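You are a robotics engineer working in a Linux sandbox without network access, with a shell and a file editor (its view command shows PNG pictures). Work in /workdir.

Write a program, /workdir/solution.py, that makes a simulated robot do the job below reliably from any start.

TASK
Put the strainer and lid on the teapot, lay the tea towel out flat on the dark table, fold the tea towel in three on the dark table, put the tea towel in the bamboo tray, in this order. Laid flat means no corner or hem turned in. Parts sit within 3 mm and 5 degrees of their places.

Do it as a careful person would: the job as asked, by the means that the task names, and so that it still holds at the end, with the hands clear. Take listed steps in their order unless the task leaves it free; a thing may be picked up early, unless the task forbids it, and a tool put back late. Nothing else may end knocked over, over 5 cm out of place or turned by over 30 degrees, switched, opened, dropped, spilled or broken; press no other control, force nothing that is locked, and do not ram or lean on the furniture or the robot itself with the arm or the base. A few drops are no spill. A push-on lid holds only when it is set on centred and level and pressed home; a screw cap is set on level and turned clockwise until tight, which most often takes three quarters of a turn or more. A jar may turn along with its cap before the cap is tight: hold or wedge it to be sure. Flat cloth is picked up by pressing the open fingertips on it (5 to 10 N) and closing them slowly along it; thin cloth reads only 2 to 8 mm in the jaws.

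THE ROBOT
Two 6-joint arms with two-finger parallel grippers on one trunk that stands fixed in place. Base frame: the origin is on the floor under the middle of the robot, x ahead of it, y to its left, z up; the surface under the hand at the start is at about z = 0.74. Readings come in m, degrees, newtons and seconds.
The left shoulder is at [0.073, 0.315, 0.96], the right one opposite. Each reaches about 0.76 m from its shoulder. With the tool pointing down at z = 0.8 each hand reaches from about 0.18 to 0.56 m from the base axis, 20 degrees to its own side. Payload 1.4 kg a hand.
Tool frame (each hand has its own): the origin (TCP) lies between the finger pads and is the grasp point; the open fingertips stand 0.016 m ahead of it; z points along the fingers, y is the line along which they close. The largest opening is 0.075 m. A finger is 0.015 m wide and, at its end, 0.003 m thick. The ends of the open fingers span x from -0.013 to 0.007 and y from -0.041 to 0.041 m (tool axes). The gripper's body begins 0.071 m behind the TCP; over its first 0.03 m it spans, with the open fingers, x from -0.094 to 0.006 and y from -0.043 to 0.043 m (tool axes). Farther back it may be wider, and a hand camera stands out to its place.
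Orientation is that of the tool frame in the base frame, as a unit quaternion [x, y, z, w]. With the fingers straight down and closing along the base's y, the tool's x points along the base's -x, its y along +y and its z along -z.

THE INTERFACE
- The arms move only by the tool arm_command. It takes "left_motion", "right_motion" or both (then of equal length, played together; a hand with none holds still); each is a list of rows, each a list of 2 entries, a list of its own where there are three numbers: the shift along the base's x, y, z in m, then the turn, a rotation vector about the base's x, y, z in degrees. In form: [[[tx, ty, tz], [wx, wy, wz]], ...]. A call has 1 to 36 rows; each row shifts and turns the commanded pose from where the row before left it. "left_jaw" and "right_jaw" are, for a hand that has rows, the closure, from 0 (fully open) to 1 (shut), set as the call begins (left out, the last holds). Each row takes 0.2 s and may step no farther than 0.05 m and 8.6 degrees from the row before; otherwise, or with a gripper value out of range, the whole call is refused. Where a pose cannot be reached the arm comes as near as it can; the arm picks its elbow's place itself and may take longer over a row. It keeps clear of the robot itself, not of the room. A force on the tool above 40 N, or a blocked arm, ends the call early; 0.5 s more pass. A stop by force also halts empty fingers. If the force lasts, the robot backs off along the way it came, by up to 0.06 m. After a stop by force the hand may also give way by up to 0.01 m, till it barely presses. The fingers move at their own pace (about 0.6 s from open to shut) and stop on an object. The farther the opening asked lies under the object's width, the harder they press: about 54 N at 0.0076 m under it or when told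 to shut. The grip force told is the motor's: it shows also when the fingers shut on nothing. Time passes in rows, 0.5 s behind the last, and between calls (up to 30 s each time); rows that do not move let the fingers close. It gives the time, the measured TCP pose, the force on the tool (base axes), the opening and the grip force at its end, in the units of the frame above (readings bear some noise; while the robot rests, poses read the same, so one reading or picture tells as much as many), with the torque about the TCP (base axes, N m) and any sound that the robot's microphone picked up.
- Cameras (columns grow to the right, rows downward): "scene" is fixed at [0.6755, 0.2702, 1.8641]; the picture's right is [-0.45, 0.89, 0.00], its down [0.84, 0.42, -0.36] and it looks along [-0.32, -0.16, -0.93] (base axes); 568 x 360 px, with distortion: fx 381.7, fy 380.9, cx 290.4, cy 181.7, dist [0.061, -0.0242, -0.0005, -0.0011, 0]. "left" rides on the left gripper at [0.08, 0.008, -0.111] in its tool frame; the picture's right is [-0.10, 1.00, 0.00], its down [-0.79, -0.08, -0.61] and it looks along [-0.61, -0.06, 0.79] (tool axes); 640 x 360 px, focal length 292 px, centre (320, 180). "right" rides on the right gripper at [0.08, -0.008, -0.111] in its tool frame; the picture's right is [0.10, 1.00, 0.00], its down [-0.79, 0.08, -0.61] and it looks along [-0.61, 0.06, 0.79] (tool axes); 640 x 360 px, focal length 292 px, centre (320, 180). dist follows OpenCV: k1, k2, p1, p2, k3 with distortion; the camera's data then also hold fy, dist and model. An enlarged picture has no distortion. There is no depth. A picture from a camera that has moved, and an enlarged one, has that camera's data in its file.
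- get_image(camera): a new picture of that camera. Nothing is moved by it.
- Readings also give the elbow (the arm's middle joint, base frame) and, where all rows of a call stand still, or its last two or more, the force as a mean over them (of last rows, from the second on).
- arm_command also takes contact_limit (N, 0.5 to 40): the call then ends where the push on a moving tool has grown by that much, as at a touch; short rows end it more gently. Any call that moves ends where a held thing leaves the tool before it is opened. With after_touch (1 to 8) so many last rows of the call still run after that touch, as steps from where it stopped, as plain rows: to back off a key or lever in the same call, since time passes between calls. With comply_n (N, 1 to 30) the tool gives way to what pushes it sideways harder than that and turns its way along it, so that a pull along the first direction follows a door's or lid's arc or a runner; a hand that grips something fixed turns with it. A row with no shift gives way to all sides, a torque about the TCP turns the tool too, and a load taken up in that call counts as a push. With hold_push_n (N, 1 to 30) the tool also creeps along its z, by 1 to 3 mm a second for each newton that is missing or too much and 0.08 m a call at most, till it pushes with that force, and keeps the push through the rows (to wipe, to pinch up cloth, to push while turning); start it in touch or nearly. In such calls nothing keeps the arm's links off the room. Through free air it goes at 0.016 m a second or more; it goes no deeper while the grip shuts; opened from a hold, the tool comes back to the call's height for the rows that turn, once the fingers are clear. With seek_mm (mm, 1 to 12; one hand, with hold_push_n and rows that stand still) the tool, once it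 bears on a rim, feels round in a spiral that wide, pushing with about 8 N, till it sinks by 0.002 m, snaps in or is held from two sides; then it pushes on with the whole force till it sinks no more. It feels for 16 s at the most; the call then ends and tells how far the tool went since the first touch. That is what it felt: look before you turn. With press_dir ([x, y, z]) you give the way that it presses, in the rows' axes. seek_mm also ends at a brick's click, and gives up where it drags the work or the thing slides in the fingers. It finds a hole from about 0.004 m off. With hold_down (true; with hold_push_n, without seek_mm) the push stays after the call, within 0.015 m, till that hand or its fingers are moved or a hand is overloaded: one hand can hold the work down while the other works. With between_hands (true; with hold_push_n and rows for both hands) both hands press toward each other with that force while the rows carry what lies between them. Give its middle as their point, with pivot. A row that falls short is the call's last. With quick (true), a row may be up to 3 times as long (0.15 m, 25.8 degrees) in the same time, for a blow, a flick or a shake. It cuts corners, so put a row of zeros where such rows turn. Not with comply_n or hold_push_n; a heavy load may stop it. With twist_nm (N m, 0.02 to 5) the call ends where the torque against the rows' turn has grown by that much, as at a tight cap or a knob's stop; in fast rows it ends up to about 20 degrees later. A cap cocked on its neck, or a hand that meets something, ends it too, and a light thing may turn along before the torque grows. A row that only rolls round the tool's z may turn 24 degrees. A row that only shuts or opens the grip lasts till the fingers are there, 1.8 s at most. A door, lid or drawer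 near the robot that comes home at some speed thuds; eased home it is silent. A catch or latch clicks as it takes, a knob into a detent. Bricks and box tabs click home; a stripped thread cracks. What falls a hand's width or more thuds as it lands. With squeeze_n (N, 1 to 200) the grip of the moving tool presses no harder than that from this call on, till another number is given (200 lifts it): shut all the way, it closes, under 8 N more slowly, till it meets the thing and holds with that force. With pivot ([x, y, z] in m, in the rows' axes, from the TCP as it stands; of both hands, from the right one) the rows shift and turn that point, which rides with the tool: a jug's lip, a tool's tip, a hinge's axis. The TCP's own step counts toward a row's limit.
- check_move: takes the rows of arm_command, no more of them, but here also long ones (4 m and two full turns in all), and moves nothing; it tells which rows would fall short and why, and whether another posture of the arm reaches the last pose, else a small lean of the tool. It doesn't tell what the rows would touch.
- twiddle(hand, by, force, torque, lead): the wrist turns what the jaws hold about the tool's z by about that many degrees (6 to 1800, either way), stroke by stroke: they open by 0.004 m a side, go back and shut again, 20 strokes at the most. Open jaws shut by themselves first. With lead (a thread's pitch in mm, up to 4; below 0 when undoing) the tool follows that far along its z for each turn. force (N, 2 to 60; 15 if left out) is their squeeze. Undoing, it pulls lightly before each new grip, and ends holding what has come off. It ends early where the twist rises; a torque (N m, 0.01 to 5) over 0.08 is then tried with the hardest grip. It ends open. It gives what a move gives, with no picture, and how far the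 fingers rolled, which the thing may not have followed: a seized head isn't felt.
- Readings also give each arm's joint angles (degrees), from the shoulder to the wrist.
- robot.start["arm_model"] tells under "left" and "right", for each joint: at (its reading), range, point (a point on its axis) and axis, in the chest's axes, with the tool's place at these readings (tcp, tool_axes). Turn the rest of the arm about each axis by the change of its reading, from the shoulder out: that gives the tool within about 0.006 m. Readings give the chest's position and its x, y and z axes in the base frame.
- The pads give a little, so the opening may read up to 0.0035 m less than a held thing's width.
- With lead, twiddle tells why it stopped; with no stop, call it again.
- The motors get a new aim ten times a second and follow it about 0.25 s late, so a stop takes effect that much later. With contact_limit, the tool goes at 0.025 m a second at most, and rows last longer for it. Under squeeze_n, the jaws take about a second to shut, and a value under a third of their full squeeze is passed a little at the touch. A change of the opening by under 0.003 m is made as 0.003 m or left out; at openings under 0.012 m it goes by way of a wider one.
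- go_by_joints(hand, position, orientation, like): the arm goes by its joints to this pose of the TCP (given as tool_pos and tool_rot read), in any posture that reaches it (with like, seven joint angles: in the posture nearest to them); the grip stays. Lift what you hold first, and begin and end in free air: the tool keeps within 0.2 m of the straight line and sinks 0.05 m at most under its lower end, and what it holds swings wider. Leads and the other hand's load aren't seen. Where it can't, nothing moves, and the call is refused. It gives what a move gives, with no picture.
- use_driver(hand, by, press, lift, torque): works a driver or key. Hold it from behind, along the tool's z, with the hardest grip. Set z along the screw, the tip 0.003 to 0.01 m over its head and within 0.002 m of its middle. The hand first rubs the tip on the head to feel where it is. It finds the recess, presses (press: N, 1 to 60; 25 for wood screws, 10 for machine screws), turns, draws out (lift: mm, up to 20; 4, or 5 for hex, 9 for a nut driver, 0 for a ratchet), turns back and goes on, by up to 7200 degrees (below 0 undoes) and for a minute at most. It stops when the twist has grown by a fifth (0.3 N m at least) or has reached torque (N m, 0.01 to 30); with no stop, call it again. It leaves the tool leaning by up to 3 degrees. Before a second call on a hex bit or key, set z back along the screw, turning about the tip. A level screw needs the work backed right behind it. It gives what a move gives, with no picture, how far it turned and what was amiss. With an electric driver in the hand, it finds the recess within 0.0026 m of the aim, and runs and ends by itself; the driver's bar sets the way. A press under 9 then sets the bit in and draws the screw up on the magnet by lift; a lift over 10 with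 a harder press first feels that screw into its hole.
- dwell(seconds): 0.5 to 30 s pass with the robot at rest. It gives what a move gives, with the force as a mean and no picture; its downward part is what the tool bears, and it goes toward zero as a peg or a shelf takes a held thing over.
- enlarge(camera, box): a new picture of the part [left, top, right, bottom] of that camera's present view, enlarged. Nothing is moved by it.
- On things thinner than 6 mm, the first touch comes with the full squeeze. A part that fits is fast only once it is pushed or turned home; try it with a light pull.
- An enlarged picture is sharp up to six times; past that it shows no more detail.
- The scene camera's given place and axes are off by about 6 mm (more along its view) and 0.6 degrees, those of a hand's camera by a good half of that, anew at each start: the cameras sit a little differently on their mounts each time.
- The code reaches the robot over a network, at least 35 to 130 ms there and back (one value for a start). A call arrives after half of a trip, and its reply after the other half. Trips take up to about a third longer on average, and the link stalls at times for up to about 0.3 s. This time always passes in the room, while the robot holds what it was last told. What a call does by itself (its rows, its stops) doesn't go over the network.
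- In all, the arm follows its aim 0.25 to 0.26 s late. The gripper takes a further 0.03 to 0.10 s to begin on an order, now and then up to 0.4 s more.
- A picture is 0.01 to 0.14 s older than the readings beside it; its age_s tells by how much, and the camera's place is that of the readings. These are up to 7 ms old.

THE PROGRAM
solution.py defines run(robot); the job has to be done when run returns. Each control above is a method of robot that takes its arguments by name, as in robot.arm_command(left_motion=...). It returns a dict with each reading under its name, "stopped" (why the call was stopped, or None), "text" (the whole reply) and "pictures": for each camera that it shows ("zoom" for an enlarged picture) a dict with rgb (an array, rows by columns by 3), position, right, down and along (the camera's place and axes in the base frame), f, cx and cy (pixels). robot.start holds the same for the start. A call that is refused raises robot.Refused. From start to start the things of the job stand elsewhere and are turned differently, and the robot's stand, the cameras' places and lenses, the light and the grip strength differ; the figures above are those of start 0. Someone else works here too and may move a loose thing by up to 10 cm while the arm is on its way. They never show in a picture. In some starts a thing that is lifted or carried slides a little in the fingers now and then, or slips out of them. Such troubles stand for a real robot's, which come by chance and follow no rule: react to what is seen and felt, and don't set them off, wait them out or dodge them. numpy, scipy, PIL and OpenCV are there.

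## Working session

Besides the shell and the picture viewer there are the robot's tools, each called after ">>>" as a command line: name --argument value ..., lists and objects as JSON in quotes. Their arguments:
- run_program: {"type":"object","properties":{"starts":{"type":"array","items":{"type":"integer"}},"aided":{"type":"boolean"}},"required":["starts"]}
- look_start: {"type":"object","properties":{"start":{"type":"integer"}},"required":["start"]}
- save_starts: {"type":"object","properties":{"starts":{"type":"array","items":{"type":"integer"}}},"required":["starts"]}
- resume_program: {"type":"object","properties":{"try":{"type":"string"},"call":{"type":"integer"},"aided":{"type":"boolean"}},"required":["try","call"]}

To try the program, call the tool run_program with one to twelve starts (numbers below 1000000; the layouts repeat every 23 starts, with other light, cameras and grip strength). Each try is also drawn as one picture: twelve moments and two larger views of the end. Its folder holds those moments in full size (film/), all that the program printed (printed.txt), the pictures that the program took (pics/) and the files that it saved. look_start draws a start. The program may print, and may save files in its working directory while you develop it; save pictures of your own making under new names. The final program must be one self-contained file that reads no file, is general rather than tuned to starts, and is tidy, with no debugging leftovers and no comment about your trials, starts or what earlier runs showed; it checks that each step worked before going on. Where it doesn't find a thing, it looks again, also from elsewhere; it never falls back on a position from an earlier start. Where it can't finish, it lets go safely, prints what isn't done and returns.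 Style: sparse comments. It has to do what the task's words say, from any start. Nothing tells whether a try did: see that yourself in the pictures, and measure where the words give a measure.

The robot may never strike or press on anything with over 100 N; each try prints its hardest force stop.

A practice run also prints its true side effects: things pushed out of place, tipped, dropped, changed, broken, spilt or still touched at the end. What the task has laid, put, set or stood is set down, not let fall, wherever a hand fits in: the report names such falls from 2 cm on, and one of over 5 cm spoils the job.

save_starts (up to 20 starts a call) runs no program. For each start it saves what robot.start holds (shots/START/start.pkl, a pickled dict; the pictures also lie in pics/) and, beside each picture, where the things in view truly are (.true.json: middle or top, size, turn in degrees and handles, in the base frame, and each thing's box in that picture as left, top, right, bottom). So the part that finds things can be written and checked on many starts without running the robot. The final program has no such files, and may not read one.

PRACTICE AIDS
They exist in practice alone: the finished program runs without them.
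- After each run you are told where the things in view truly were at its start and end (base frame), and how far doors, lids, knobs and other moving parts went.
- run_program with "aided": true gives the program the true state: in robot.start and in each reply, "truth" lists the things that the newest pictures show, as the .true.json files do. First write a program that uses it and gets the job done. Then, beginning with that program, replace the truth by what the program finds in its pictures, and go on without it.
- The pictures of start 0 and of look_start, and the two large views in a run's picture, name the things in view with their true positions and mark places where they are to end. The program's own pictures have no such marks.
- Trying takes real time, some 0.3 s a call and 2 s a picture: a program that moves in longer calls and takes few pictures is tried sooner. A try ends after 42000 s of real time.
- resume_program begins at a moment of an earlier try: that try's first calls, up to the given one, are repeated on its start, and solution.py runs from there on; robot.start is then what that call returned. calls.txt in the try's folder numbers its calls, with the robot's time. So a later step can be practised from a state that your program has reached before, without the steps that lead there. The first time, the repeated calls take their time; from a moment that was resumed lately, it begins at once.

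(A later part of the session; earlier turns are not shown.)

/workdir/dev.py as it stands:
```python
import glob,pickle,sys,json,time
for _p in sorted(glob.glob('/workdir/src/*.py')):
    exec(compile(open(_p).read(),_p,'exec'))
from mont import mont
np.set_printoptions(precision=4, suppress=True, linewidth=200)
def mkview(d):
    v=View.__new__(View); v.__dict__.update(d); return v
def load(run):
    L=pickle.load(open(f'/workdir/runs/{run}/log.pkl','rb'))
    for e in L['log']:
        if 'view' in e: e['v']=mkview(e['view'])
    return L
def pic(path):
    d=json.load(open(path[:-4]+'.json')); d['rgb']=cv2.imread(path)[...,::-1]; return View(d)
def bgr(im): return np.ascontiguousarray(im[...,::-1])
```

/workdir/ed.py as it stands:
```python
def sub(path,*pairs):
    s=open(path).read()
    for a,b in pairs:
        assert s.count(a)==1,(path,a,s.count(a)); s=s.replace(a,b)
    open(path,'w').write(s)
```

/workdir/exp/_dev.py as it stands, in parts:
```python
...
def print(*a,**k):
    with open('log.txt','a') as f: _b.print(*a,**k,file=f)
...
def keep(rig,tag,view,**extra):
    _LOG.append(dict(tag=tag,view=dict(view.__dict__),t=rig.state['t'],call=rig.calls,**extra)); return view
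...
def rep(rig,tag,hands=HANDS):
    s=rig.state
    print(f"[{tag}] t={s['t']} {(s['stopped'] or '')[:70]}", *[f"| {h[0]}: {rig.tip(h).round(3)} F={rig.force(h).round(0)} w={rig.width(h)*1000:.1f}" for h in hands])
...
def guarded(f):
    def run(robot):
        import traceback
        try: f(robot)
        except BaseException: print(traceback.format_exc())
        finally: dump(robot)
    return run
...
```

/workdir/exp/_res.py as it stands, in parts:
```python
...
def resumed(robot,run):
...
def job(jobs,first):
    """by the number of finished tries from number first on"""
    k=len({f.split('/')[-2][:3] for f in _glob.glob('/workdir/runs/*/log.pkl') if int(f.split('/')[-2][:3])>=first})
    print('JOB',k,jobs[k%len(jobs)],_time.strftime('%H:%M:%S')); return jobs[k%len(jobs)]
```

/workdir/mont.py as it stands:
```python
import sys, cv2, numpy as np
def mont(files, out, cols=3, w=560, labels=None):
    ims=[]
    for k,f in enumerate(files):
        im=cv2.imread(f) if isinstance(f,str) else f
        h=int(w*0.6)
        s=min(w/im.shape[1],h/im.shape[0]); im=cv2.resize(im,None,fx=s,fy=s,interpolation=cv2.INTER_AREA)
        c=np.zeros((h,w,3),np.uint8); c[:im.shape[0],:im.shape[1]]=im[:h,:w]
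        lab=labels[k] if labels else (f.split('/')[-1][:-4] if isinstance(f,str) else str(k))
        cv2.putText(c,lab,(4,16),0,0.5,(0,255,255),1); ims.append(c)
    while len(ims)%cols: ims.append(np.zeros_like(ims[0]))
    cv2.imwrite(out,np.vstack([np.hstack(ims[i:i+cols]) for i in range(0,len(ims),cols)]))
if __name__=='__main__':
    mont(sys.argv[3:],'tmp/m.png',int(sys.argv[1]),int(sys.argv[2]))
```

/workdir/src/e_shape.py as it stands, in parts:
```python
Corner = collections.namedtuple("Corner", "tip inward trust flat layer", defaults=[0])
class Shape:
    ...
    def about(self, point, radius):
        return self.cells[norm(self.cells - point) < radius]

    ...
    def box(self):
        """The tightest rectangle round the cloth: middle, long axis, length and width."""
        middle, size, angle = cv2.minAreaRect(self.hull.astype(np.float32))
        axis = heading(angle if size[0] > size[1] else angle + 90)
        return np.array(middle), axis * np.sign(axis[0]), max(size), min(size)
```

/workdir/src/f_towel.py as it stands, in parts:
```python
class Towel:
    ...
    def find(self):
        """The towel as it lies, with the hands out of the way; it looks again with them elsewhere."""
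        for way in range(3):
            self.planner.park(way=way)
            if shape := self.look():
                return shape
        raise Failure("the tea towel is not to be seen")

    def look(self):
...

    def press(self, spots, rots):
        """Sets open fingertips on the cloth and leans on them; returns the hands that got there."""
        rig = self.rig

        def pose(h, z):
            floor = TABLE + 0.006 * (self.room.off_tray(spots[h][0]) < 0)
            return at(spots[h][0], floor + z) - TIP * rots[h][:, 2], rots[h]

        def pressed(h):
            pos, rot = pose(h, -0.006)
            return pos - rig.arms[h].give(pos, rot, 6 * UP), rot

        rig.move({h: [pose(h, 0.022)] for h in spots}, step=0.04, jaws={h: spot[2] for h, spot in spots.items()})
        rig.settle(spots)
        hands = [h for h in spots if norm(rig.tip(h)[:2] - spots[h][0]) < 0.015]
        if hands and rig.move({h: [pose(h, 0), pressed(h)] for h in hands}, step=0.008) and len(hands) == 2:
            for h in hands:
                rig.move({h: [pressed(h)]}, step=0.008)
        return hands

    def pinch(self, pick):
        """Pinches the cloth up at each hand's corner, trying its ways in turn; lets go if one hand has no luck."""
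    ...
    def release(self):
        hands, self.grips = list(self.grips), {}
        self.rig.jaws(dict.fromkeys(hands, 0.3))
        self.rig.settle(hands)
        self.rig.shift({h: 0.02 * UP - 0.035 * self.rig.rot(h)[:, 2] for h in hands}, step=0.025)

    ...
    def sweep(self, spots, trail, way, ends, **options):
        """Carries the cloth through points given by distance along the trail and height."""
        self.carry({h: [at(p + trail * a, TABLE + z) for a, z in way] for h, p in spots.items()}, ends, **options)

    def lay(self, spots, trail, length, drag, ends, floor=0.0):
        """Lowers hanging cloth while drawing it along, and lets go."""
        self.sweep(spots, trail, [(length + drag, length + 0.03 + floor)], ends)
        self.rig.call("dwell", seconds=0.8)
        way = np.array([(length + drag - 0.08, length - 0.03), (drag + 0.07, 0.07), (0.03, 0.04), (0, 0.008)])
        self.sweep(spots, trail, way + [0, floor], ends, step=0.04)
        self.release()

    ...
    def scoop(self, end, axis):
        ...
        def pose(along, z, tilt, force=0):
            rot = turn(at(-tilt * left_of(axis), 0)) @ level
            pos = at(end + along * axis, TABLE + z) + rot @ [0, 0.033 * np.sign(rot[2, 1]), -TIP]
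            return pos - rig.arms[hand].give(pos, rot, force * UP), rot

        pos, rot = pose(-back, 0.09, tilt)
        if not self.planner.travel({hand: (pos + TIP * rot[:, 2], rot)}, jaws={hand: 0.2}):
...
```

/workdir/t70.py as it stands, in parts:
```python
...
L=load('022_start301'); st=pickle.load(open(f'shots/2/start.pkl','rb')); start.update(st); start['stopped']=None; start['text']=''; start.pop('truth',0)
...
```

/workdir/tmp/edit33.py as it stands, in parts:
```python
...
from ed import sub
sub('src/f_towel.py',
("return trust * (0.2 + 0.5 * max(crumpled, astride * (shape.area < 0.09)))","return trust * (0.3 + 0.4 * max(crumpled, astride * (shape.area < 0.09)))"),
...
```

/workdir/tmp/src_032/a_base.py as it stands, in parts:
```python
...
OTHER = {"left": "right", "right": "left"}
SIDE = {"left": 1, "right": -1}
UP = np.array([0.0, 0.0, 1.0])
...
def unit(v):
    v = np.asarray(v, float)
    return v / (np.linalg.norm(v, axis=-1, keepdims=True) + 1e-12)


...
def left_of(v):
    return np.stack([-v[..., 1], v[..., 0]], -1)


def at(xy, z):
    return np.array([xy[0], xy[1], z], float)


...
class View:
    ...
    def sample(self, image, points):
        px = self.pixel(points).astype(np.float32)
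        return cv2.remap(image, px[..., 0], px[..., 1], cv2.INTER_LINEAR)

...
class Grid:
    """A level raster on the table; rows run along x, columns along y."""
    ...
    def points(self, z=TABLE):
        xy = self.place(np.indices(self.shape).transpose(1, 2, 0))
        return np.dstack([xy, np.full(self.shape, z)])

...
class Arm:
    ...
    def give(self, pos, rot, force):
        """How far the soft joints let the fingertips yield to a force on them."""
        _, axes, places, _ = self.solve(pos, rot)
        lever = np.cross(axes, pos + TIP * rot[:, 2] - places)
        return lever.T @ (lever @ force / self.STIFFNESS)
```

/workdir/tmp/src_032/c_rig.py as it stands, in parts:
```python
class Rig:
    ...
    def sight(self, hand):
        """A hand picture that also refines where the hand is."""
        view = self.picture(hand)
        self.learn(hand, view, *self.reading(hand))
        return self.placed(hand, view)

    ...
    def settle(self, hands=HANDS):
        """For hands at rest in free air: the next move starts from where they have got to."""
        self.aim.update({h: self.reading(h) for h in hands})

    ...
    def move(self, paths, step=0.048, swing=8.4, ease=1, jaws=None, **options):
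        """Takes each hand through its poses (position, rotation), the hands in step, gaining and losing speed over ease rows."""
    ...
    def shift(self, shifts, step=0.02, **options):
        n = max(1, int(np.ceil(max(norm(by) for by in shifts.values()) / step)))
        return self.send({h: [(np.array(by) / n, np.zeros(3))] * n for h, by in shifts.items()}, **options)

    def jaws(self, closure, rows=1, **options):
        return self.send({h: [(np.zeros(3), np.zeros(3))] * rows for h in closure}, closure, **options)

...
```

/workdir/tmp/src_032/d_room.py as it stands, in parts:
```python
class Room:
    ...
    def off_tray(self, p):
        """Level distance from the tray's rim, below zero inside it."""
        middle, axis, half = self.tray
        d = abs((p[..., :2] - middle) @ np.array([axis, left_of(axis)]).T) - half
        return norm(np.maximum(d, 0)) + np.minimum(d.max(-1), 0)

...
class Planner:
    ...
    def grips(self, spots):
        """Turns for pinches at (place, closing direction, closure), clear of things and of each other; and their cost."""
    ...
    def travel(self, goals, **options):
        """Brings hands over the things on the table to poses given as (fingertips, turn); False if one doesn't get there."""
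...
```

View /workdir/tmp/m.png

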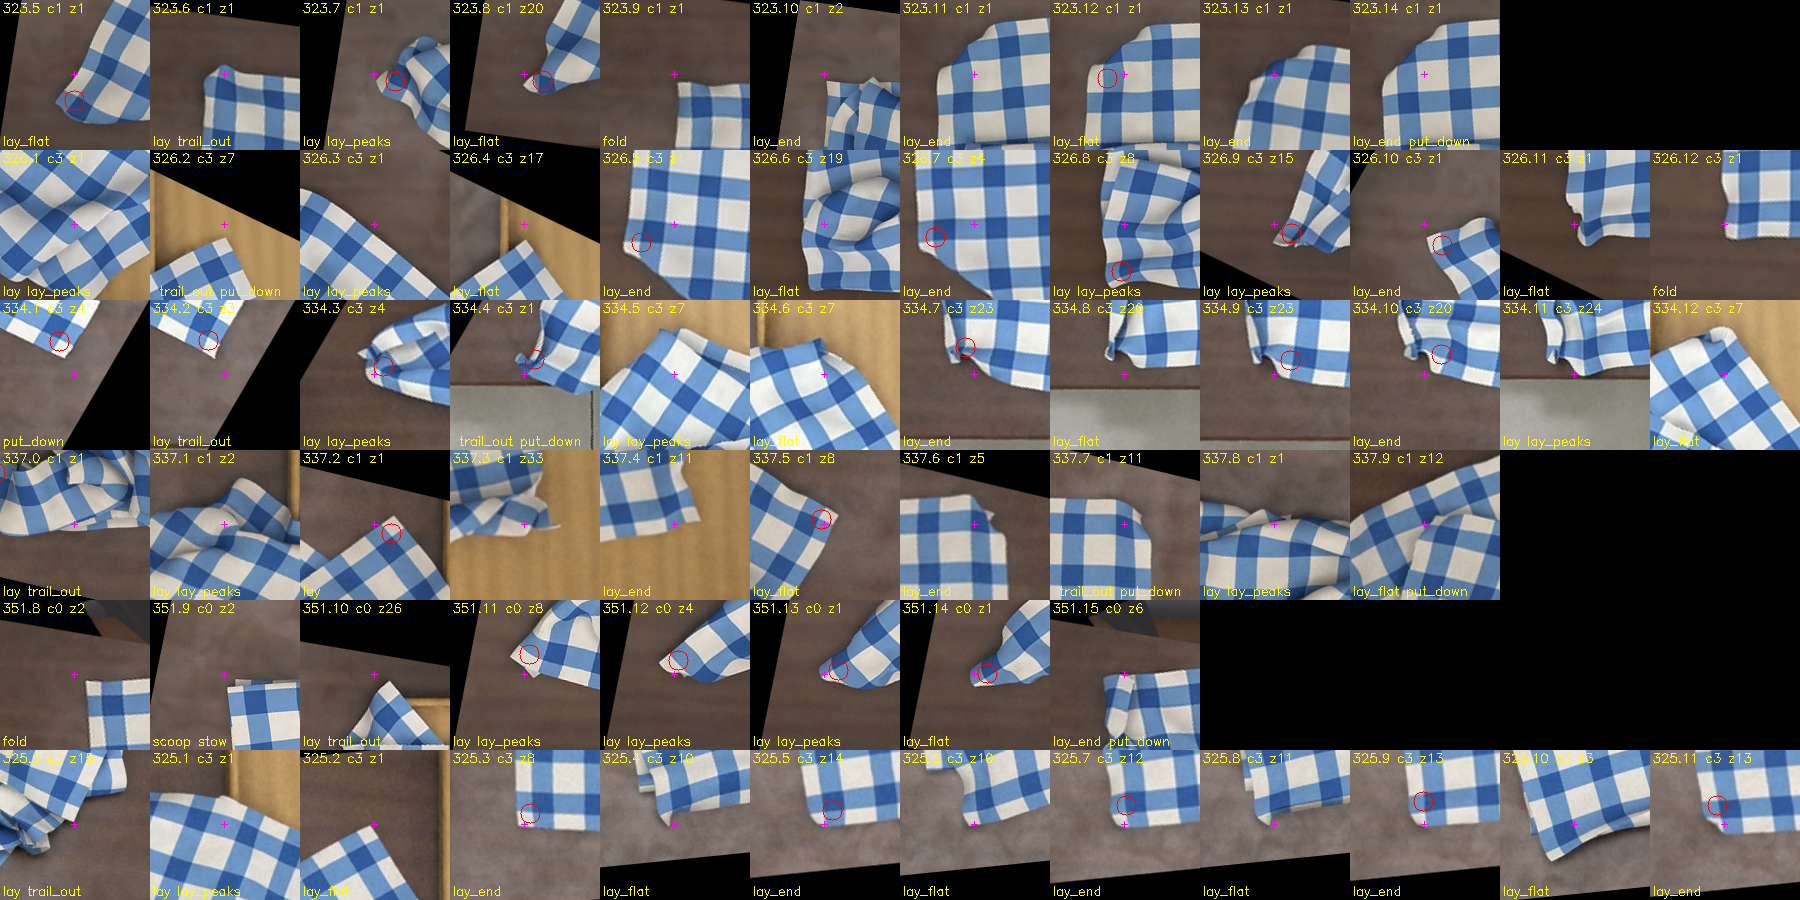

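```bash
cd /workdir; cat exp/_res.py; cat exp/e19.py | head -60; cat t70.py; grep "^LOOK" runs/032_start326/log.txt | head -7 | cut -c1-80;  grep "^LOOK" runs/032_start334/log.txt | sed -n 7,9p | cut -c1-80; sed -n 1,125p src/c_rig.py; sed -n 154,190p src/c_rig.py
```

```text
import os as _os, glob as _glob
def resumed(robot,run):
    L=_pk.load(open(f'/workdir/runs/{run}/log.pkl','rb')); start=dict(L['start']); start['pictures']={}
    for n in ('scene','left','right'):
        d=_json.load(open(f'/workdir/runs/{run}/pics/000_{n}.json')); d['rgb']=cv2.imread(f'/workdir/runs/{run}/pics/000_{n}.png')[...,::-1]; start['pictures'][n]=d
    class P:
        def __getattr__(s,n): return start if n=='start' else getattr(robot,n)
    rig=Rig(P()); rig.call('dwell',seconds=0.5); rig.settle()
    room=Room(); room.__dict__.update([e for e in L['log'] if 'room' in e][-1]['room']); planner=Planner(rig,room)
    f=sorted(_glob.glob(f'/workdir/runs/*{run[3:]}/cal.pkl'))
    if f:
        c=_pk.load(open(f[0],'rb')); rig.mount=c['mount']; rig.ground.__dict__.update(c['ground'])
        for h in HANDS: rig.drift[h].__dict__.update(c[h])
    else:
        rig.rise(); rig.calibrate()
        c=dict(mount=rig.mount,ground=dict(grain=rig.ground.grain),**{h:{k:v for k,v in rig.drift[h].__dict__.items() if k!='arm'} for h in HANDS})
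        _pk.dump(c,open('cal.pkl','wb'))
    return rig,room,planner,Towel(rig,room,planner)
def job(jobs,first):
    """by the number of finished tries from number first on"""
    k=len({f.split('/')[-2][:3] for f in _glob.glob('/workdir/runs/*/log.pkl') if int(f.split('/')[-2][:3])>=first})
    print('JOB',k,jobs[k%len(jobs)],_time.strftime('%H:%M:%S')); return jobs[k%len(jobs)]

JOBS=[dict(kind='scoop',tilt=30,closure=.2,push=.03,hold=1,far=.21,lean=45,back=0,out=.02),
      dict(kind='scoop',tilt=45,closure=.2,push=.035,hold=1,far=0,lean=45,back=0,out=.02),]
def shot(T,tag,side=False):
    rig=T.rig; p=rig.tip('right'); rep(rig,tag,['right'])
    pts=np.array([[p[0]+a,p[1]+b,z] for a in(-.2,.2) for b in(-.2,.2) for z in(TABLE,p[2])])
    if side: keep(rig,tag,rig.look('left'))
    else: keep(rig,tag,rig.look('right',[160,60,480,240]))
    keep(rig,tag,rig.close_up('scene',pts))
def straddle(T,end,axis,roll,inset,force,**_):
    rig,h=T.rig,'right'; spot=end+inset*axis
    level=tool(bearing(axis)-90); rot=turn(at(-roll*left_of(axis),0))@level
    T.planner.travel({h:(at(spot,T.HOVER),rot)},jaws={h:0}); rig.sight(h)
    pose=lambda z:(at(spot,TABLE+z+.04*np.sin(np.radians(roll)))-TIP*rot[:,2],rot)
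    rig.move({h:[pose(.022)]},step=.04); rig.settle([h])
    pos=pose(-.006)[0]; rig.move({h:[pose(0),(pos-rig.arms[h].give(pos,rot,force*UP),rot)]},step=.008)
    print('z axis',rig.rot(h)[:,2].round(2)); shot(T,'down')
    rig.jaws({h:1},rows=2); return level
def scoop(T,end,axis,tilt,closure,push,hold,far,**_):
    rig,h=T.rig,'right'; half=.0375*(1-closure)+.003
    level=tool(bearing(axis)-90); rot=turn(at(-tilt*left_of(axis),0))@level
    low=rot[:,1]*-np.sign(rot[2,1])
    pose=lambda a,z,half=half:(at(end+a*axis,TABLE+z)-half*low-TIP*rot[:,2],rot)
    spot=end+(far or .2)*axis; lrot=tool(bearing(-axis),25)
    T.planner.travel({h:(pose(-.014,.09)[0]+TIP*rot[:,2],rot),'left':(at(spot,T.HOVER),lrot)},jaws={h:closure,'left':0}); rig.sight(h); rig.sight('left')
    T.corners['left']=Corner(spot,axis,1,False); far and T.press({'left':(spot,left_of(axis),0)},{'left':lrot},5)
    rig.move({h:[pose(-.014,.02)]},step=.04); rig.settle([h])
    pos=pose(-.014,-.006)[0]; give=rig.arms[h].give(pos,rot,1*UP)
    rig.move({h:[pose(-.014,0),(pos-give,rot)]},step=.008); rep(rig,'down',['right']); print('z axis',rig.rot(h)[:,2].round(2))
    for k in range(2):
        rig.shift({h:at((push+.014)/2*axis,0)},step=.005,**(dict(hold_push_n=1,press_dir=[0,0,-1]) if hold else {})); rep(rig,'push',['right'])
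    shot(T,'down'); rig.settle([h]); rig.jaws({h:1},rows=2)
    rig.settle(['left']); rig.shift({'left':.04*UP},step=.03); T.planner.park(['left'])
    return level
def test(robot):
    J=job(JOBS,29); rig,room,planner,T=resumed(robot,'022_start301'); h='right'
    shape=T.find(); middle,axis,length,_=shape.box(); axis=axis*np.sign(axis[1]); end=middle-axis*length/2
    T.corners={h:Corner(end,axis,1,False)}
    level=globals()[J['kind']](T,end,axis,**J); T.grips={h:level}; shot(T,'shut')
    if rig.width(h)<.0008: return
    def pitched(way,lean): return {h:turn(at(-lean*left_of(way),0))@T.turned({h:way})[h]}
    T.carry({h:[at(end+.03*axis,TABLE+.08),at(end+.07*axis,TABLE+.2)]},pitched(axis,15),step=.035)
    top=end+.09*axis+[.03,0]
    T.carry({h:[at(top,TABLE+.33)]},pitched(unit(top-rig.arms[h].base),min(45,J['lean'])),step=.035)
    p=rig.tip(h)
    planner.follow({'left':[at(p[:2]+[-.08,.3],.96)]},{'left':tool(-70,40)},jaws={'left':0}); shot(T,'hung',True)
    centre,trail,_=room.tray
    spots,ends={h:centre-.108*trail},T.turned({h:trail})
    T.sweep(spots,trail,[(.32,.32)],pitched(trail,J['lean'])); rig.call('dwell',seconds=.8); shot(T,'over',True)
    T.sweep(spots,trail,[(.32,.28),(.24,.225),(.12,.13)]+([(.035,.085),(.02+J['back'],.022),(0,.016)] if J['back'] else [(.04,.05),(0,.016)]),ends,step=.03); shot(T,'low')
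    if J['out']:
        rig.jaws({h:.7}); rig.settle([h]); rig.shift({h:at(-J['out']*trail,.004)},step=.01); T.grips={}; rig.shift({h:.05*UP})
    else: T.release(.3)
    T.find()
run=guarded(test)
# dry run of a resumed experiment: python3 t70.py JOB
from t12 import *
import os
src=open('solution.py').read().replace("with open('log.txt','a') as f: _b.print(*a,**k,file=f)","_b.print(*a,**k)").replace("'log.pkl'","'tmp/log.pkl'").replace("'moves.txt'","'tmp/moves.txt'").replace("'cal.pkl'","'tmp/cal.pkl'")
g={}; exec(compile(src,'solution.py','exec'),g)
L=load('022_start301'); st=pickle.load(open(f'shots/2/start.pkl','rb')); start.update(st); start['stopped']=None; start['text']=''; start.pop('truth',0)
class F2(Fake):
    class Refused(Exception): pass
    def arm_command(s,**a):
        import io,contextlib
        o=io.StringIO()
        with contextlib.redirect_stdout(o): r=Fake.arm_command(s,**a)
        for l in o.getvalue().splitlines():
            if float(l.split()[-1])<4: print('   !!',l)
        for h in HANDS:
            if h+'_jaw' in a: r[h+'_gripper_width']=max(.075*(1-a[h+'_jaw']),.008); r[h+'_gripper_force']=0
        r['t']=r['t']+.2*len(a.get('left_motion') or a['right_motion'])+.6
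        return r
f=F2(); f.arms={h:Arm(start['arm_model'][h],np.array(start['chest position'])) for h in HANDS}
g['Rig'].learn=lambda *a,**k:None; g['Rig'].fit_mount=lambda *a:None
pic_=g['Rig'].picture
def pc(rig,c,b=None):
    l=dict(rig.latest); v=pic_(rig,c,b); rig.latest=l; return v
g['Rig'].picture=pc
v=[e for e in L['log'] if e['tag']=='look'][6]['v']
g['Towel'].look=lambda T:g['Shape'](v,Grid([.15,-.65],[.85,.35],.001))
g['job']=lambda J,n:J[int(sys.argv[1])]
g['run'](f)
LOOK 0 t=81 real=374 call=79 area=0.021 box=[0.263 0.142] faults=None 
LOOK 1 t=107 real=536 call=93 area=0.056 box=[0.466 0.164] faults=None 
LOOK 2 t=142 real=756 call=110 area=0.061 box=[0.472 0.244] faults=None 
LOOK 3 t=177 real=958 call=128 area=0.050 box=[0.494 0.16 ] faults=None 
LOOK 4 t=209 real=1149 call=145 area=0.069 box=[0.481 0.237] faults=None 
LOOK 5 t=252 real=1393 call=165 area=0.118 box=[0.415 0.299] faults=1 ready
LOOK 6 t=290 real=1623 call=186 area=0.049 box=[0.294 0.198] faults=None 
LOOK 6 t=295 real=1769 call=183 area=0.060 box=[0.485 0.234] faults=None 
LOOK 7 t=337 real=2009 call=200 area=0.120 box=[0.426 0.3  ] faults=2 ready
LOOK 8 t=370 real=2205 call=217 area=0.067 box=[0.303 0.24 ] faults=None 


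class Rig:
    """The robot, with hand poses and hand pictures in the scene camera's frame."""

    FINGERTIPS = np.array([[0.0055, -0.0404, TIP], [0.0055, 0.0404, TIP]])
    ASIDE = (62, 0.27), (72, 0.36), (10, 0.23)

    def __init__(self, robot):
        self.robot = robot
        self.state, self.latest, self.slipped = None, {}, set()
        self.take_in(robot.start)
        chest = np.array(robot.start["chest position"])
        self.arms = {h: Arm(robot.start["arm_model"][h], chest) for h in HANDS}
        self.drift = {h: Drift(self.arms[h]) for h in HANDS}
        self.mount = {h: np.zeros(3) for h in HANDS}
        self.first = {name: (View(pic), self.latest.get(name)) for name, pic in robot.start["pictures"].items()}
        self.gains = {name: balance(view, name in HANDS) for name, (view, _) in self.first.items()}
        self.ground = Ground()
        self.aim = {h: self.reading(h) for h in HANDS}

    def take_in(self, reply):
        self.state = reply
        for h in HANDS:
            self.latest[h] = np.array(reply[h + "_tool_pos"]), Rotation.from_quat(reply[h + "_tool_rot"]).as_matrix()

    def call(self, name, **args):
        reply = getattr(self.robot, name)(**args)
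        if "left_tool_pos" in reply:
            self.take_in(reply)
        return reply

    def reading(self, hand):
        return self.latest[hand]

    def pose(self, hand):
        pos, rot = self.reading(hand)
        error = self.drift[hand].predict(pos, rot)[0]
        return pos + error[3:] / 1000, turn(error[:3]) @ rot

    def pos(self, hand):
        return self.pose(hand)[0]

    def tip(self, hand):
        pos, rot = self.pose(hand)
        return pos + TIP * rot[:, 2]

    def rot(self, hand):
        return self.pose(hand)[1]

    def as_read(self, hand, pos, rot):
        error = self.drift[hand].predict(pos, rot)[0]
        return pos - error[3:] / 1000, turn(-error[:3]) @ rot

    def width(self, hand):
        return self.state[hand + "_gripper_width"]

    def squeeze(self, hand):
        return self.state[hand + "_gripper_force"]

    def picture(self, camera, box=None):
        if box is None:
            view = View(self.call("get_image", camera=camera)["pictures"][camera])
        else:
            view = View(self.call("enlarge", camera=camera, box=[int(round(b)) for b in box])["pictures"]["zoom"])
        view.rgb = np.clip(view.rgb * self.gains[camera] + 0.5, 0, 255).astype(np.uint8)
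        if camera in HANDS:
            first, (pos, rot) = self.first[camera]
            change = view.rot @ first.rot.T
            self.latest[camera] = view.pos + change @ (pos - first.pos), change @ rot
            view.pos = view.pos + change @ rot @ self.mount[camera]
        return view

    def placed(self, hand, view):
        pos, rot = self.reading(hand)
        return view.moved(self.drift[hand].predict(pos, rot)[0], pos)

    def look(self, camera, box=None):
        view = self.picture(camera, box)
        return self.placed(camera, view) if camera in HANDS else view

    def close_up(self, camera, points):
        """An enlarged picture that just holds the given points."""
        whole, then = self.first[camera]
        if camera in HANDS:
            pos, rot = self.pose(camera)
            points = then[0] + ((points - pos) @ rot - self.mount[camera]) @ then[1].T
        px = whole.pixel(points).reshape(-1, 2)
        size = np.array(whole.rgb.shape[1::-1])
        half = size / 2 * np.clip((np.ptp(px, axis=0) / size).max(), 1 / 6, 1)
        middle = np.clip((px.min(0) + px.max(0)) / 2, half, size - half)
        return self.look(camera, np.r_[middle - half, middle + half])

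    def learn(self, hand, view, pos, rot):
        mean, spread = self.drift[hand].predict(pos, rot)
        if found := self.ground.locate(view, pos, mean, spread * 2):
            self.drift[hand].add(pos, rot, *found)

    def sight(self, hand):
        """A hand picture that also refines where the hand is."""
        view = self.picture(hand)
        self.learn(hand, view, *self.reading(hand))
        return self.placed(hand, view)

    def fit_mount(self, hand, shots):
        tips = fingertips([view for view, _, _ in shots])
        if tips is None:
            return False
        view, pos, rot = shots[0]

        def residual(shift):
            return np.r_[(view.pixel(pos + (self.FINGERTIPS - shift / 1000) @ rot.T) - tips).ravel(), shift / 4]

        fit = optimize.least_squares(residual, np.zeros(3))
        if abs(fit.fun).max() > 3:
            return False
        self.mount[hand] = self.mount[hand] + fit.x / 1000
        for view, _, rot in shots:
            view.pos = view.pos + rot @ fit.x / 1000
        return True

    def settle(self, hands=HANDS):
        """For hands at rest in free air: the next move starts from where they have got to."""
        self.aim.update({h: self.reading(h) for h in hands})

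        rows = {}
        for h in keys:
            spots = np.stack([np.interp(ticks, clock, c) for c in places[h].T], 1)
            rots = Slerp(clock, turns[h])(ticks)
            rows[h] = list(zip(np.diff(spots, axis=0), (rots[1:] * rots[:-1].inv()).as_rotvec(degrees=True)))
        return self.send(rows, jaws, **options)

    def shift(self, shifts, step=0.02, **options):
        n = max(1, int(np.ceil(max(norm(by) for by in shifts.values()) / step)))
        return self.send({h: [(np.array(by) / n, np.zeros(3))] * n for h, by in shifts.items()}, **options)

    def jaws(self, closure, rows=1, **options):
        return self.send({h: [(np.zeros(3), np.zeros(3))] * rows for h in closure}, closure, **options)

    def polar(self, hand, angle, radius, z, lean=0.0):
        """A pose by its bearing (outward is positive) and distance from the arm's foot."""
        yaw = angle if hand == "left" else -angle
        return at(self.arms[hand].base + radius * heading(yaw), z), tool(yaw, lean)

    def rise(self, way=0):
        """Takes both hands aside, above anything on the table, to one of several places."""
        self.move({h: [self.polar(h, *self.ASIDE[way % 3], 0.98)] for h in HANDS})

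    def calibrate(self):
        """Finds each hand camera's place from its fingertips, and each hand's from the table's grain."""
        for x in (0.35, 0.6):
            for y in (-0.35, 0.0, 0.35):
                self.ground.add(self.close_up("scene", Grid([x - 0.14, y - 0.18], [x + 0.28, y + 0.36], 0.02).points()[:15, :19]))
        shots = {h: [] for h in HANDS}
        for angle, radius, z in ((10, 0.3, 0.97), (-10, 0.36, 0.93), (-25, 0.42, 0.9)):
            self.move({h: [self.polar(h, angle, radius, z)] for h in HANDS}, jaws=dict.fromkeys(HANDS, 0))
            for h in HANDS:
                shots[h].append((self.picture(h), *self.reading(h)))
        for h in HANDS:
            self.fit_mount(h, shots[h])
            for shot in shots[h]:
                self.learn(h, *shot)
```

```bash
cd /workdir; python3 - <<'E'
from ed import sub
sub('src/f_towel.py',
('def press(self, spots, rots):','def press(self, spots, rots, force=6):'),
('give(pos, rot, 6 * UP), rot\n\n        rig.move({h: [pose(h, 0.022)]','give(pos, rot, force * UP), rot\n\n        rig.move({h: [pose(h, 0.022)]'),
("""    def lay(self, spots, trail, length, drag, ends, floor=0.0):
        \"\"\"Lowers hanging cloth while drawing it along, and lets go.\"\"\"
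""","""    def lay(self, spots, trail, length, drag, ends, floor=0.0):
        \"\"\"Lowers hanging cloth while drawing it along, and lets go.\"\"\"
        floor = max(floor, 0.016 * any(self.room.off_tray(p) < 0.025 for p in spots.values()))
"""))
sub('exp/_res.py',("room.__dict__.update([e for e in L['log'] if 'room' in e][-1]['room'])","room.__dict__.update([e for e in L['log'] if 'room' in e][0]['room'])"))
E
cat > exp/e22.py <<'E'
RUN='032_start326'
JOBS=[[('in',0,.008),('out',0,1),('ear',),('out',0,0)],
      [('in',5,.004),('in',5,.012),('out',3,0),('ear',),('out',3,1)]]
def rub(T,hand,way,force,anchor=None):
    rig=T.rig; line=unit(way[-1]-way[0])
    spots={hand:(way[0],line,.9)}
    if anchor is not None: spots[OTHER[hand]]=(anchor,left_of(line),.5)
    rots,cost=T.planner.grips(spots); print('rub',hand,np.round(way,3).tolist(),'cost',round(cost,1),{h:r[:,2].round(2) for h,r in rots.items()})
    T.corners={h:Corner(s[0],line,1,False) for h,s in spots.items()}
    T.planner.travel({h:(at(s[0],T.HOVER),rots[h]) for h,s in spots.items()},jaws={h:s[2] for h,s in spots.items()})
    for h in spots: rig.sight(h)
    for h in list(spots)[::-1]: T.press({h:spots[h]},rots,force if h==hand else 6)
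    rep(rig,'down',[hand]); keep(rig,'hand',rig.look(hand,[160,90,480,270]))
    for a,b in zip(way,way[1:]): rig.shift({hand:at(b-a,0)},step=.006); rep(rig,'rubbed',[hand])
    keep(rig,'hand',rig.look(hand,[160,90,480,270]))
    rig.settle(spots); rig.shift({h:.05*UP for h in spots},step=.025)
def test(robot):
    J=job(JOBS,33); rig,room,planner,T=resumed(robot,RUN); rig.jaws({'left':0},squeeze_n=200); h='left'
    shape=T.find(); m,ax,l,w=shape.box()
    def corner(h): return m-l/2*ax+SIDE[h]*w/2*left_of(ax)+.005*unit(ax-SIDE[h]*left_of(ax)),unit(ax-SIDE[h]*left_of(ax))
    tip,inward=corner(h)
    for step in J:
        near=shape.about(tip,.12); depth=((near-tip)@inward)[abs((near-tip)@left_of(inward))<.004].min(initial=.1); print('STEP',step,'depth',round(depth,3))
        if step[0]=='in':
            if depth<.012: continue
            rub(T,h,[tip+(depth+step[2])*inward,tip+(3*depth+step[2]+.012)*inward],step[1])
        elif step[0]=='out':
            rub(T,h,[tip+(2*max(depth,.02)+.02)*inward,tip-.015*inward],step[1],tip+.27*inward if step[2] else None)
        else:
            h='right'; m,ax,l,w=shape.box(); tip,inward=corner(h)
            if T.pinch({h:Corner(tip,inward,1,True)}):
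                T.sweep({h:tip},inward,[(.03,.035),(.06,.03),(.075,.008)],T.grips,step=.015); T.release()
        shape=T.find()
run=guarded(test)
E
cat build.py; python3 build.py exp/_res.py exp/e22.py; sed -e "s/load('022_start301')/load('032_start326')/; s/shots\/2\//shots\/4\//; s/=='look'\]\[6\]/=='look'][5]/" t70.py > t92.py; python3 t92.py 1 2>&1 | cut -c1-170 | tail -32; sed -n 160,168p runs/032_start326/calls.txt | cut -c1-100
```

```text
import sys,glob
files=sorted(glob.glob('src/*.py'))+(['exp/_dev.py']+sys.argv[1:] if len(sys.argv)>1 else [])
open('solution.py','w').write(''.join(open(f).read() for f in files))
compile(open('solution.py').read(),'solution.py','exec')
STEP ('in', 5, 0.004) depth 0.039
rub left [[0.361, 0.042], [0.419, -0.027]] cost 0.1 {'left': array([ 0.,  0., -1.])}
[down] t=17.2  | l: [0.354 0.048 0.723] F=[-0.  0.  0.] w=8.0
[rubbed] t=20.8  | l: [ 0.412 -0.02   0.723] F=[-0.  0.  0.] w=8.0
STEP ('in', 5, 0.012) depth 0.039
rub left [[0.366, 0.035], [0.424, -0.033]] cost 0.1 {'left': array([ 0.,  0., -1.])}
[down] t=32.20000000000001  | l: [0.359 0.042 0.722] F=[-0.  0.  0.] w=8.0
[rubbed] t=35.80000000000001  | l: [ 0.417 -0.026  0.722] F=[-0.  0.  0.] w=8.0
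STEP ('out', 3, 0) depth 0.039
rub left [[0.396, -0.0], [0.323, 0.086]] cost 0.1 {'left': array([ 0.,  0., -1.])}
[down] t=47.40000000000002  | l: [0.392 0.004 0.725] F=[-0.  0.  0.] w=8.0
[rubbed] t=51.80000000000002  | l: [0.319 0.09  0.725] F=[-0.  0.  0.] w=8.0
STEP ('ear',) depth 0.039
    SHUT r z=0.727 F=0 lean=0 open=38 w=8.0 (15, 90, 0.5, True)
    SHUT r z=0.727 F=0 lean=0 open=38 w=8.0 (17, 65, 0.5, True)
    SHUT r z=0.727 F=0 lean=0 open=38 w=8.0 (14, 45, 0.5, True)
    SHUT r z=0.727 F=0 lean=0 open=52 w=8.0 (17, 90, 0.3, True)
STEP ('out', 3, 1) depth -0.001
rub right [[0.354, -0.178], [0.297, -0.226]] cost 4.8 {'right': array([-0.1 ,  0.18, -0.98]), 'left': array([ 0.09, -0.49, -0.87])}
[down] t=95.79999999999991  | r: [ 0.351 -0.18   0.729] F=[0. 0. 0.] w=8.0
[rubbed] t=98.9999999999999  | r: [ 0.294 -0.229  0.729] F=[0. 0. 0.] w=8.0
160 249.1 s arm_command
161 249.1 s get_image
162 249.7 s enlarge
163 252.4 s arm_command
164 252.5 s get_image
165 253.6 s enlarge
166 258.5 s arm_command
167 258.5 s get_image
168 259.3 s get_image
```

>>> resume_program --try "runs/032_start326" --call 165 --aided true

```text
start 326: the program ran to its end; ended at 371 s after 79 calls; force stops 0; side effects: none; picture: runs/033_start326/film.png
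truly, at the start (base frame, m): teapot middle [0.627, 0.152, 0.778], turned -147.0 degrees; tea strainer middle [0.264, 0.209, 0.77], turned -7.0 degrees; teapot lid middle [0.258, 0.448, 0.757], turned 89.0 degrees; tea towel middle [0.482, -0.056, 0.765], its own corners [[0.423, 0.041, 0.741], [0.407, -0.034, 0.741], [0.576, -0.152, 0.741], [0.44, -0.115, 0.756]], 18% lying open; dark table top [0.485, 0.0, 0.74], turned -90.0 degrees; towel tray top [0.41, -0.36, 0.746], turned -90.0 degrees; bamboo tray middle [0.41, -0.36, 0.751], turned -90.0 degrees
truly, at the end (base frame, m): teapot middle [0.627, 0.152, 0.778], turned -147.0 degrees; tea strainer middle [0.627, 0.152, 0.796], turned 78.0 degrees; teapot lid middle [0.627, 0.152, 0.836], turned -51.0 degrees; tea towel middle [0.358, 0.018, 0.742], its own corners [[0.547, 0.18, 0.743], [0.573, -0.103, 0.742], [0.175, -0.148, 0.74], [0.221, 0.096, 0.741]], 90% lying open; dark table top [0.485, 0.0, 0.74], turned -90.0 degrees; towel tray top [0.41, -0.36, 0.746], turned -90.0 degrees; bamboo tray middle [0.41, -0.36, 0.751], turned -90.0 degrees
```

>>> resume_program --try "runs/032_start326" --call 165 --aided true

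```text
start 326: the program ran to its end; ended at 374 s after 82 calls; force stops 0; side effects: none; picture: runs/034_start326/film.png
truly, at the start (base frame, m): teapot middle [0.627, 0.152, 0.778], turned -147.0 degrees; tea strainer middle [0.264, 0.209, 0.77], turned -7.0 degrees; teapot lid middle [0.258, 0.448, 0.757], turned 89.0 degrees; tea towel middle [0.482, -0.056, 0.765], its own corners [[0.423, 0.041, 0.741], [0.407, -0.034, 0.741], [0.576, -0.152, 0.741], [0.44, -0.115, 0.756]], 18% lying open; dark table top [0.485, 0.0, 0.74], turned -90.0 degrees; towel tray top [0.41, -0.36, 0.746], turned -90.0 degrees; bamboo tray middle [0.41, -0.36, 0.751], turned -90.0 degrees
truly, at the end (base frame, m): teapot middle [0.627, 0.152, 0.778], turned -147.0 degrees; tea strainer middle [0.627, 0.152, 0.796], turned 78.0 degrees; teapot lid middle [0.627, 0.152, 0.836], turned -51.0 degrees; tea towel middle [0.528, -0.101, 0.743], its own corners [[0.743, 0.029, 0.745], [0.702, -0.262, 0.742], [0.295, -0.211, 0.743], [0.453, -0.057, 0.741]], 82% lying open; dark table top [0.485, 0.0, 0.74], turned -90.0 degrees; towel tray top [0.392, -0.382, 0.746], turned -88.0 degrees; bamboo tray middle [0.392, -0.382, 0.751], turned -88.0 degrees
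```

```bash
cd /workdir; for r in 033 034; do grep -v "^    truth" runs/${r}_start326/log.txt | cut -c1-150; done; cat > t93.py <<'E'
from dev import *
rows=[]; W=300
for run in sys.argv[1:]:
    ims=[]
    for e in load(run)['log']:
        if e['tag']=='look':
            v=e['v']; G=Grid([.14,-.36],[.78,.28],.64/W); im=cv2.resize(np.ascontiguousarray(bgr(v.sample(v.rgb,G.points(0.743)))[::-1,::-1]),(W,W)); ims.append(im)
    rows.append(np.hstack((ims+[0*ims[0]]*6)[:6]))
    ims=[cv2.resize(bgr(e['v'].rgb),(W,W*9//16)) for e in load(run)['log'] if e['tag']=='hand']
    rows.append(np.hstack((ims+[0*ims[0]]*6)[:6]))
cv2.imwrite('tmp/m.png',np.vstack(rows))
E
python3 t93.py 033_start326 034_start326
```

```text
JOB 0 [('in', 0, 0.008), ('out', 0, 1), ('ear',), ('out', 0, 0)] 09:34:32
LOOK 0 t=276 real=1414 call=24 area=0.119 box=[0.427 0.299] flat=False ready
STEP ('in', 0, 0.008) depth 0.039
rub left [[0.364, 0.039], [0.421, -0.03]] cost 0.1 {'left': array([ 0.,  0., -1.])}
[down] t=284.2  | l: [0.362 0.039 0.739] F=[0. 0. 4.] w=7.5
[rubbed] t=287.9  | l: [ 0.42  -0.028  0.738] F=[-11.   8.   5.] w=7.5
LOOK 1 t=297 real=1510 call=38 area=0.106 box=[0.417 0.296] flat=False 
STEP ('out', 0, 1) depth 0.1
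rub left [[0.475, -0.094], [0.324, 0.086]] cost 257.0 {'left': array([-0.1 , -0.58, -0.81]), 'right': array([-0.26,  0.56, -0.79])}
[down] t=310.7  | l: [ 0.478 -0.097  0.743] F=[-6.  4.  4.] w=7.5
[rubbed] t=319.9  | l: [0.331 0.077 0.746] F=[ 2. -2.  3.] w=7.5
LOOK 2 t=325 real=1693 call=53 area=0.099 box=[0.399 0.297] flat=False 
STEP ('ear',) depth -0.12
    SHUT r z=0.740 F=7 lean=38 open=38 w=0.0 (15, 90, 0.5, True)
    SHUT r z=0.737 F=5 lean=37 open=37 w=6.1 (17, 65, 0.5, True)
LOOK 3 t=353 real=1824 call=68 area=0.092 box=[0.382 0.28 ] flat=False 
STEP ('out', 0, 0) depth 0.05
rub right [[0.271, 0.019], [0.166, -0.066]] cost 0.3 {'right': array([ 0., -0., -1.])}
[down] t=361.4  | r: [0.271 0.02  0.739] F=[-1. -2.  3.] w=7.5
[rubbed] t=365.8  | r: [ 0.199 -0.031  0.738] F=[2. 2. 3.] w=7.4
LOOK 4 t=371 real=1919 call=79 area=0.110 box=[0.415 0.291] flat=False 
JOB 1 [('in', 5, 0.004), ('in', 5, 0.012), ('out', 3, 0), ('ear',), ('out', 3, 1)] 09:46:06
LOOK 0 t=262 real=31 call=8 area=0.119 box=[0.427 0.299] flat=False ready
STEP ('in', 5, 0.004) depth 0.039
rub left [[0.361, 0.042], [0.418, -0.027]] cost 0.1 {'left': array([ 0.,  0., -1.])}
[down] t=270.6  | l: [0.36  0.043 0.738] F=[ 4. -3.  8.] w=7.5
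[rubbed] t=274.2  | l: [ 0.41  -0.02   0.738] F=[-6.  6.  6.] w=7.5
LOOK 1 t=283 real=147 call=22 area=0.109 box=[0.428 0.296] flat=False 
STEP ('in', 5, 0.012) depth 0.1
rub left [[0.406, -0.011], [0.542, -0.174]] cost 0.1 {'left': array([ 0.,  0., -1.])}
[down] t=291.7  | l: [ 0.405 -0.012  0.738] F=[ 3. -1.  9.] w=7.5
[rubbed] t=294.9  | l: [ 0.456 -0.069  0.753] F=[-4.  5. 10.] w=7.5
LOOK 2 t=304 real=267 call=36 area=0.097 box=[0.418 0.294] flat=False 
STEP ('out', 3, 0) depth 0.1
rub left [[0.475, -0.094], [0.324, 0.086]] cost 1.5 {'left': array([ 0.59,  0.16, -0.79])}
[down] t=311.5  | l: [ 0.473 -0.092  0.868] F=[-1.  0.  0.] w=7.5
[rubbed] t=320.7  | l: [0.321 0.089 0.868] F=[ 3. -4.  0.] w=7.5
LOOK 3 t=328 real=360 call=51 area=0.097 box=[0.418 0.293] flat=False 
STEP ('ear',) depth 0.1
    SHUT r z=0.736 F=12 lean=0 open=38 w=2.1 (15, 90, 0.5, True)
LOOK 4 t=347 real=494 call=65 area=0.094 box=[0.4   0.295] flat=False 
STEP ('out', 3, 1) depth 0.031
rub right [[0.371, -0.165], [0.298, -0.229]] cost 5.0 {'right': array([-0.17,  0.37, -0.91]), 'left': array([ 0.09, -0.49, -0.87])}
[down] t=359.5  | r: [ 0.372 -0.164  0.742] F=[-2. -0.  8.] w=7.2
[rubbed] t=363.6  | r: [ 0.313 -0.215  0.741] F=[5. 3. 6.] w=6.9
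LOOK 5 t=373 real=726 call=82 area=0.100 box=[0.417 0.297] flat=False 
```

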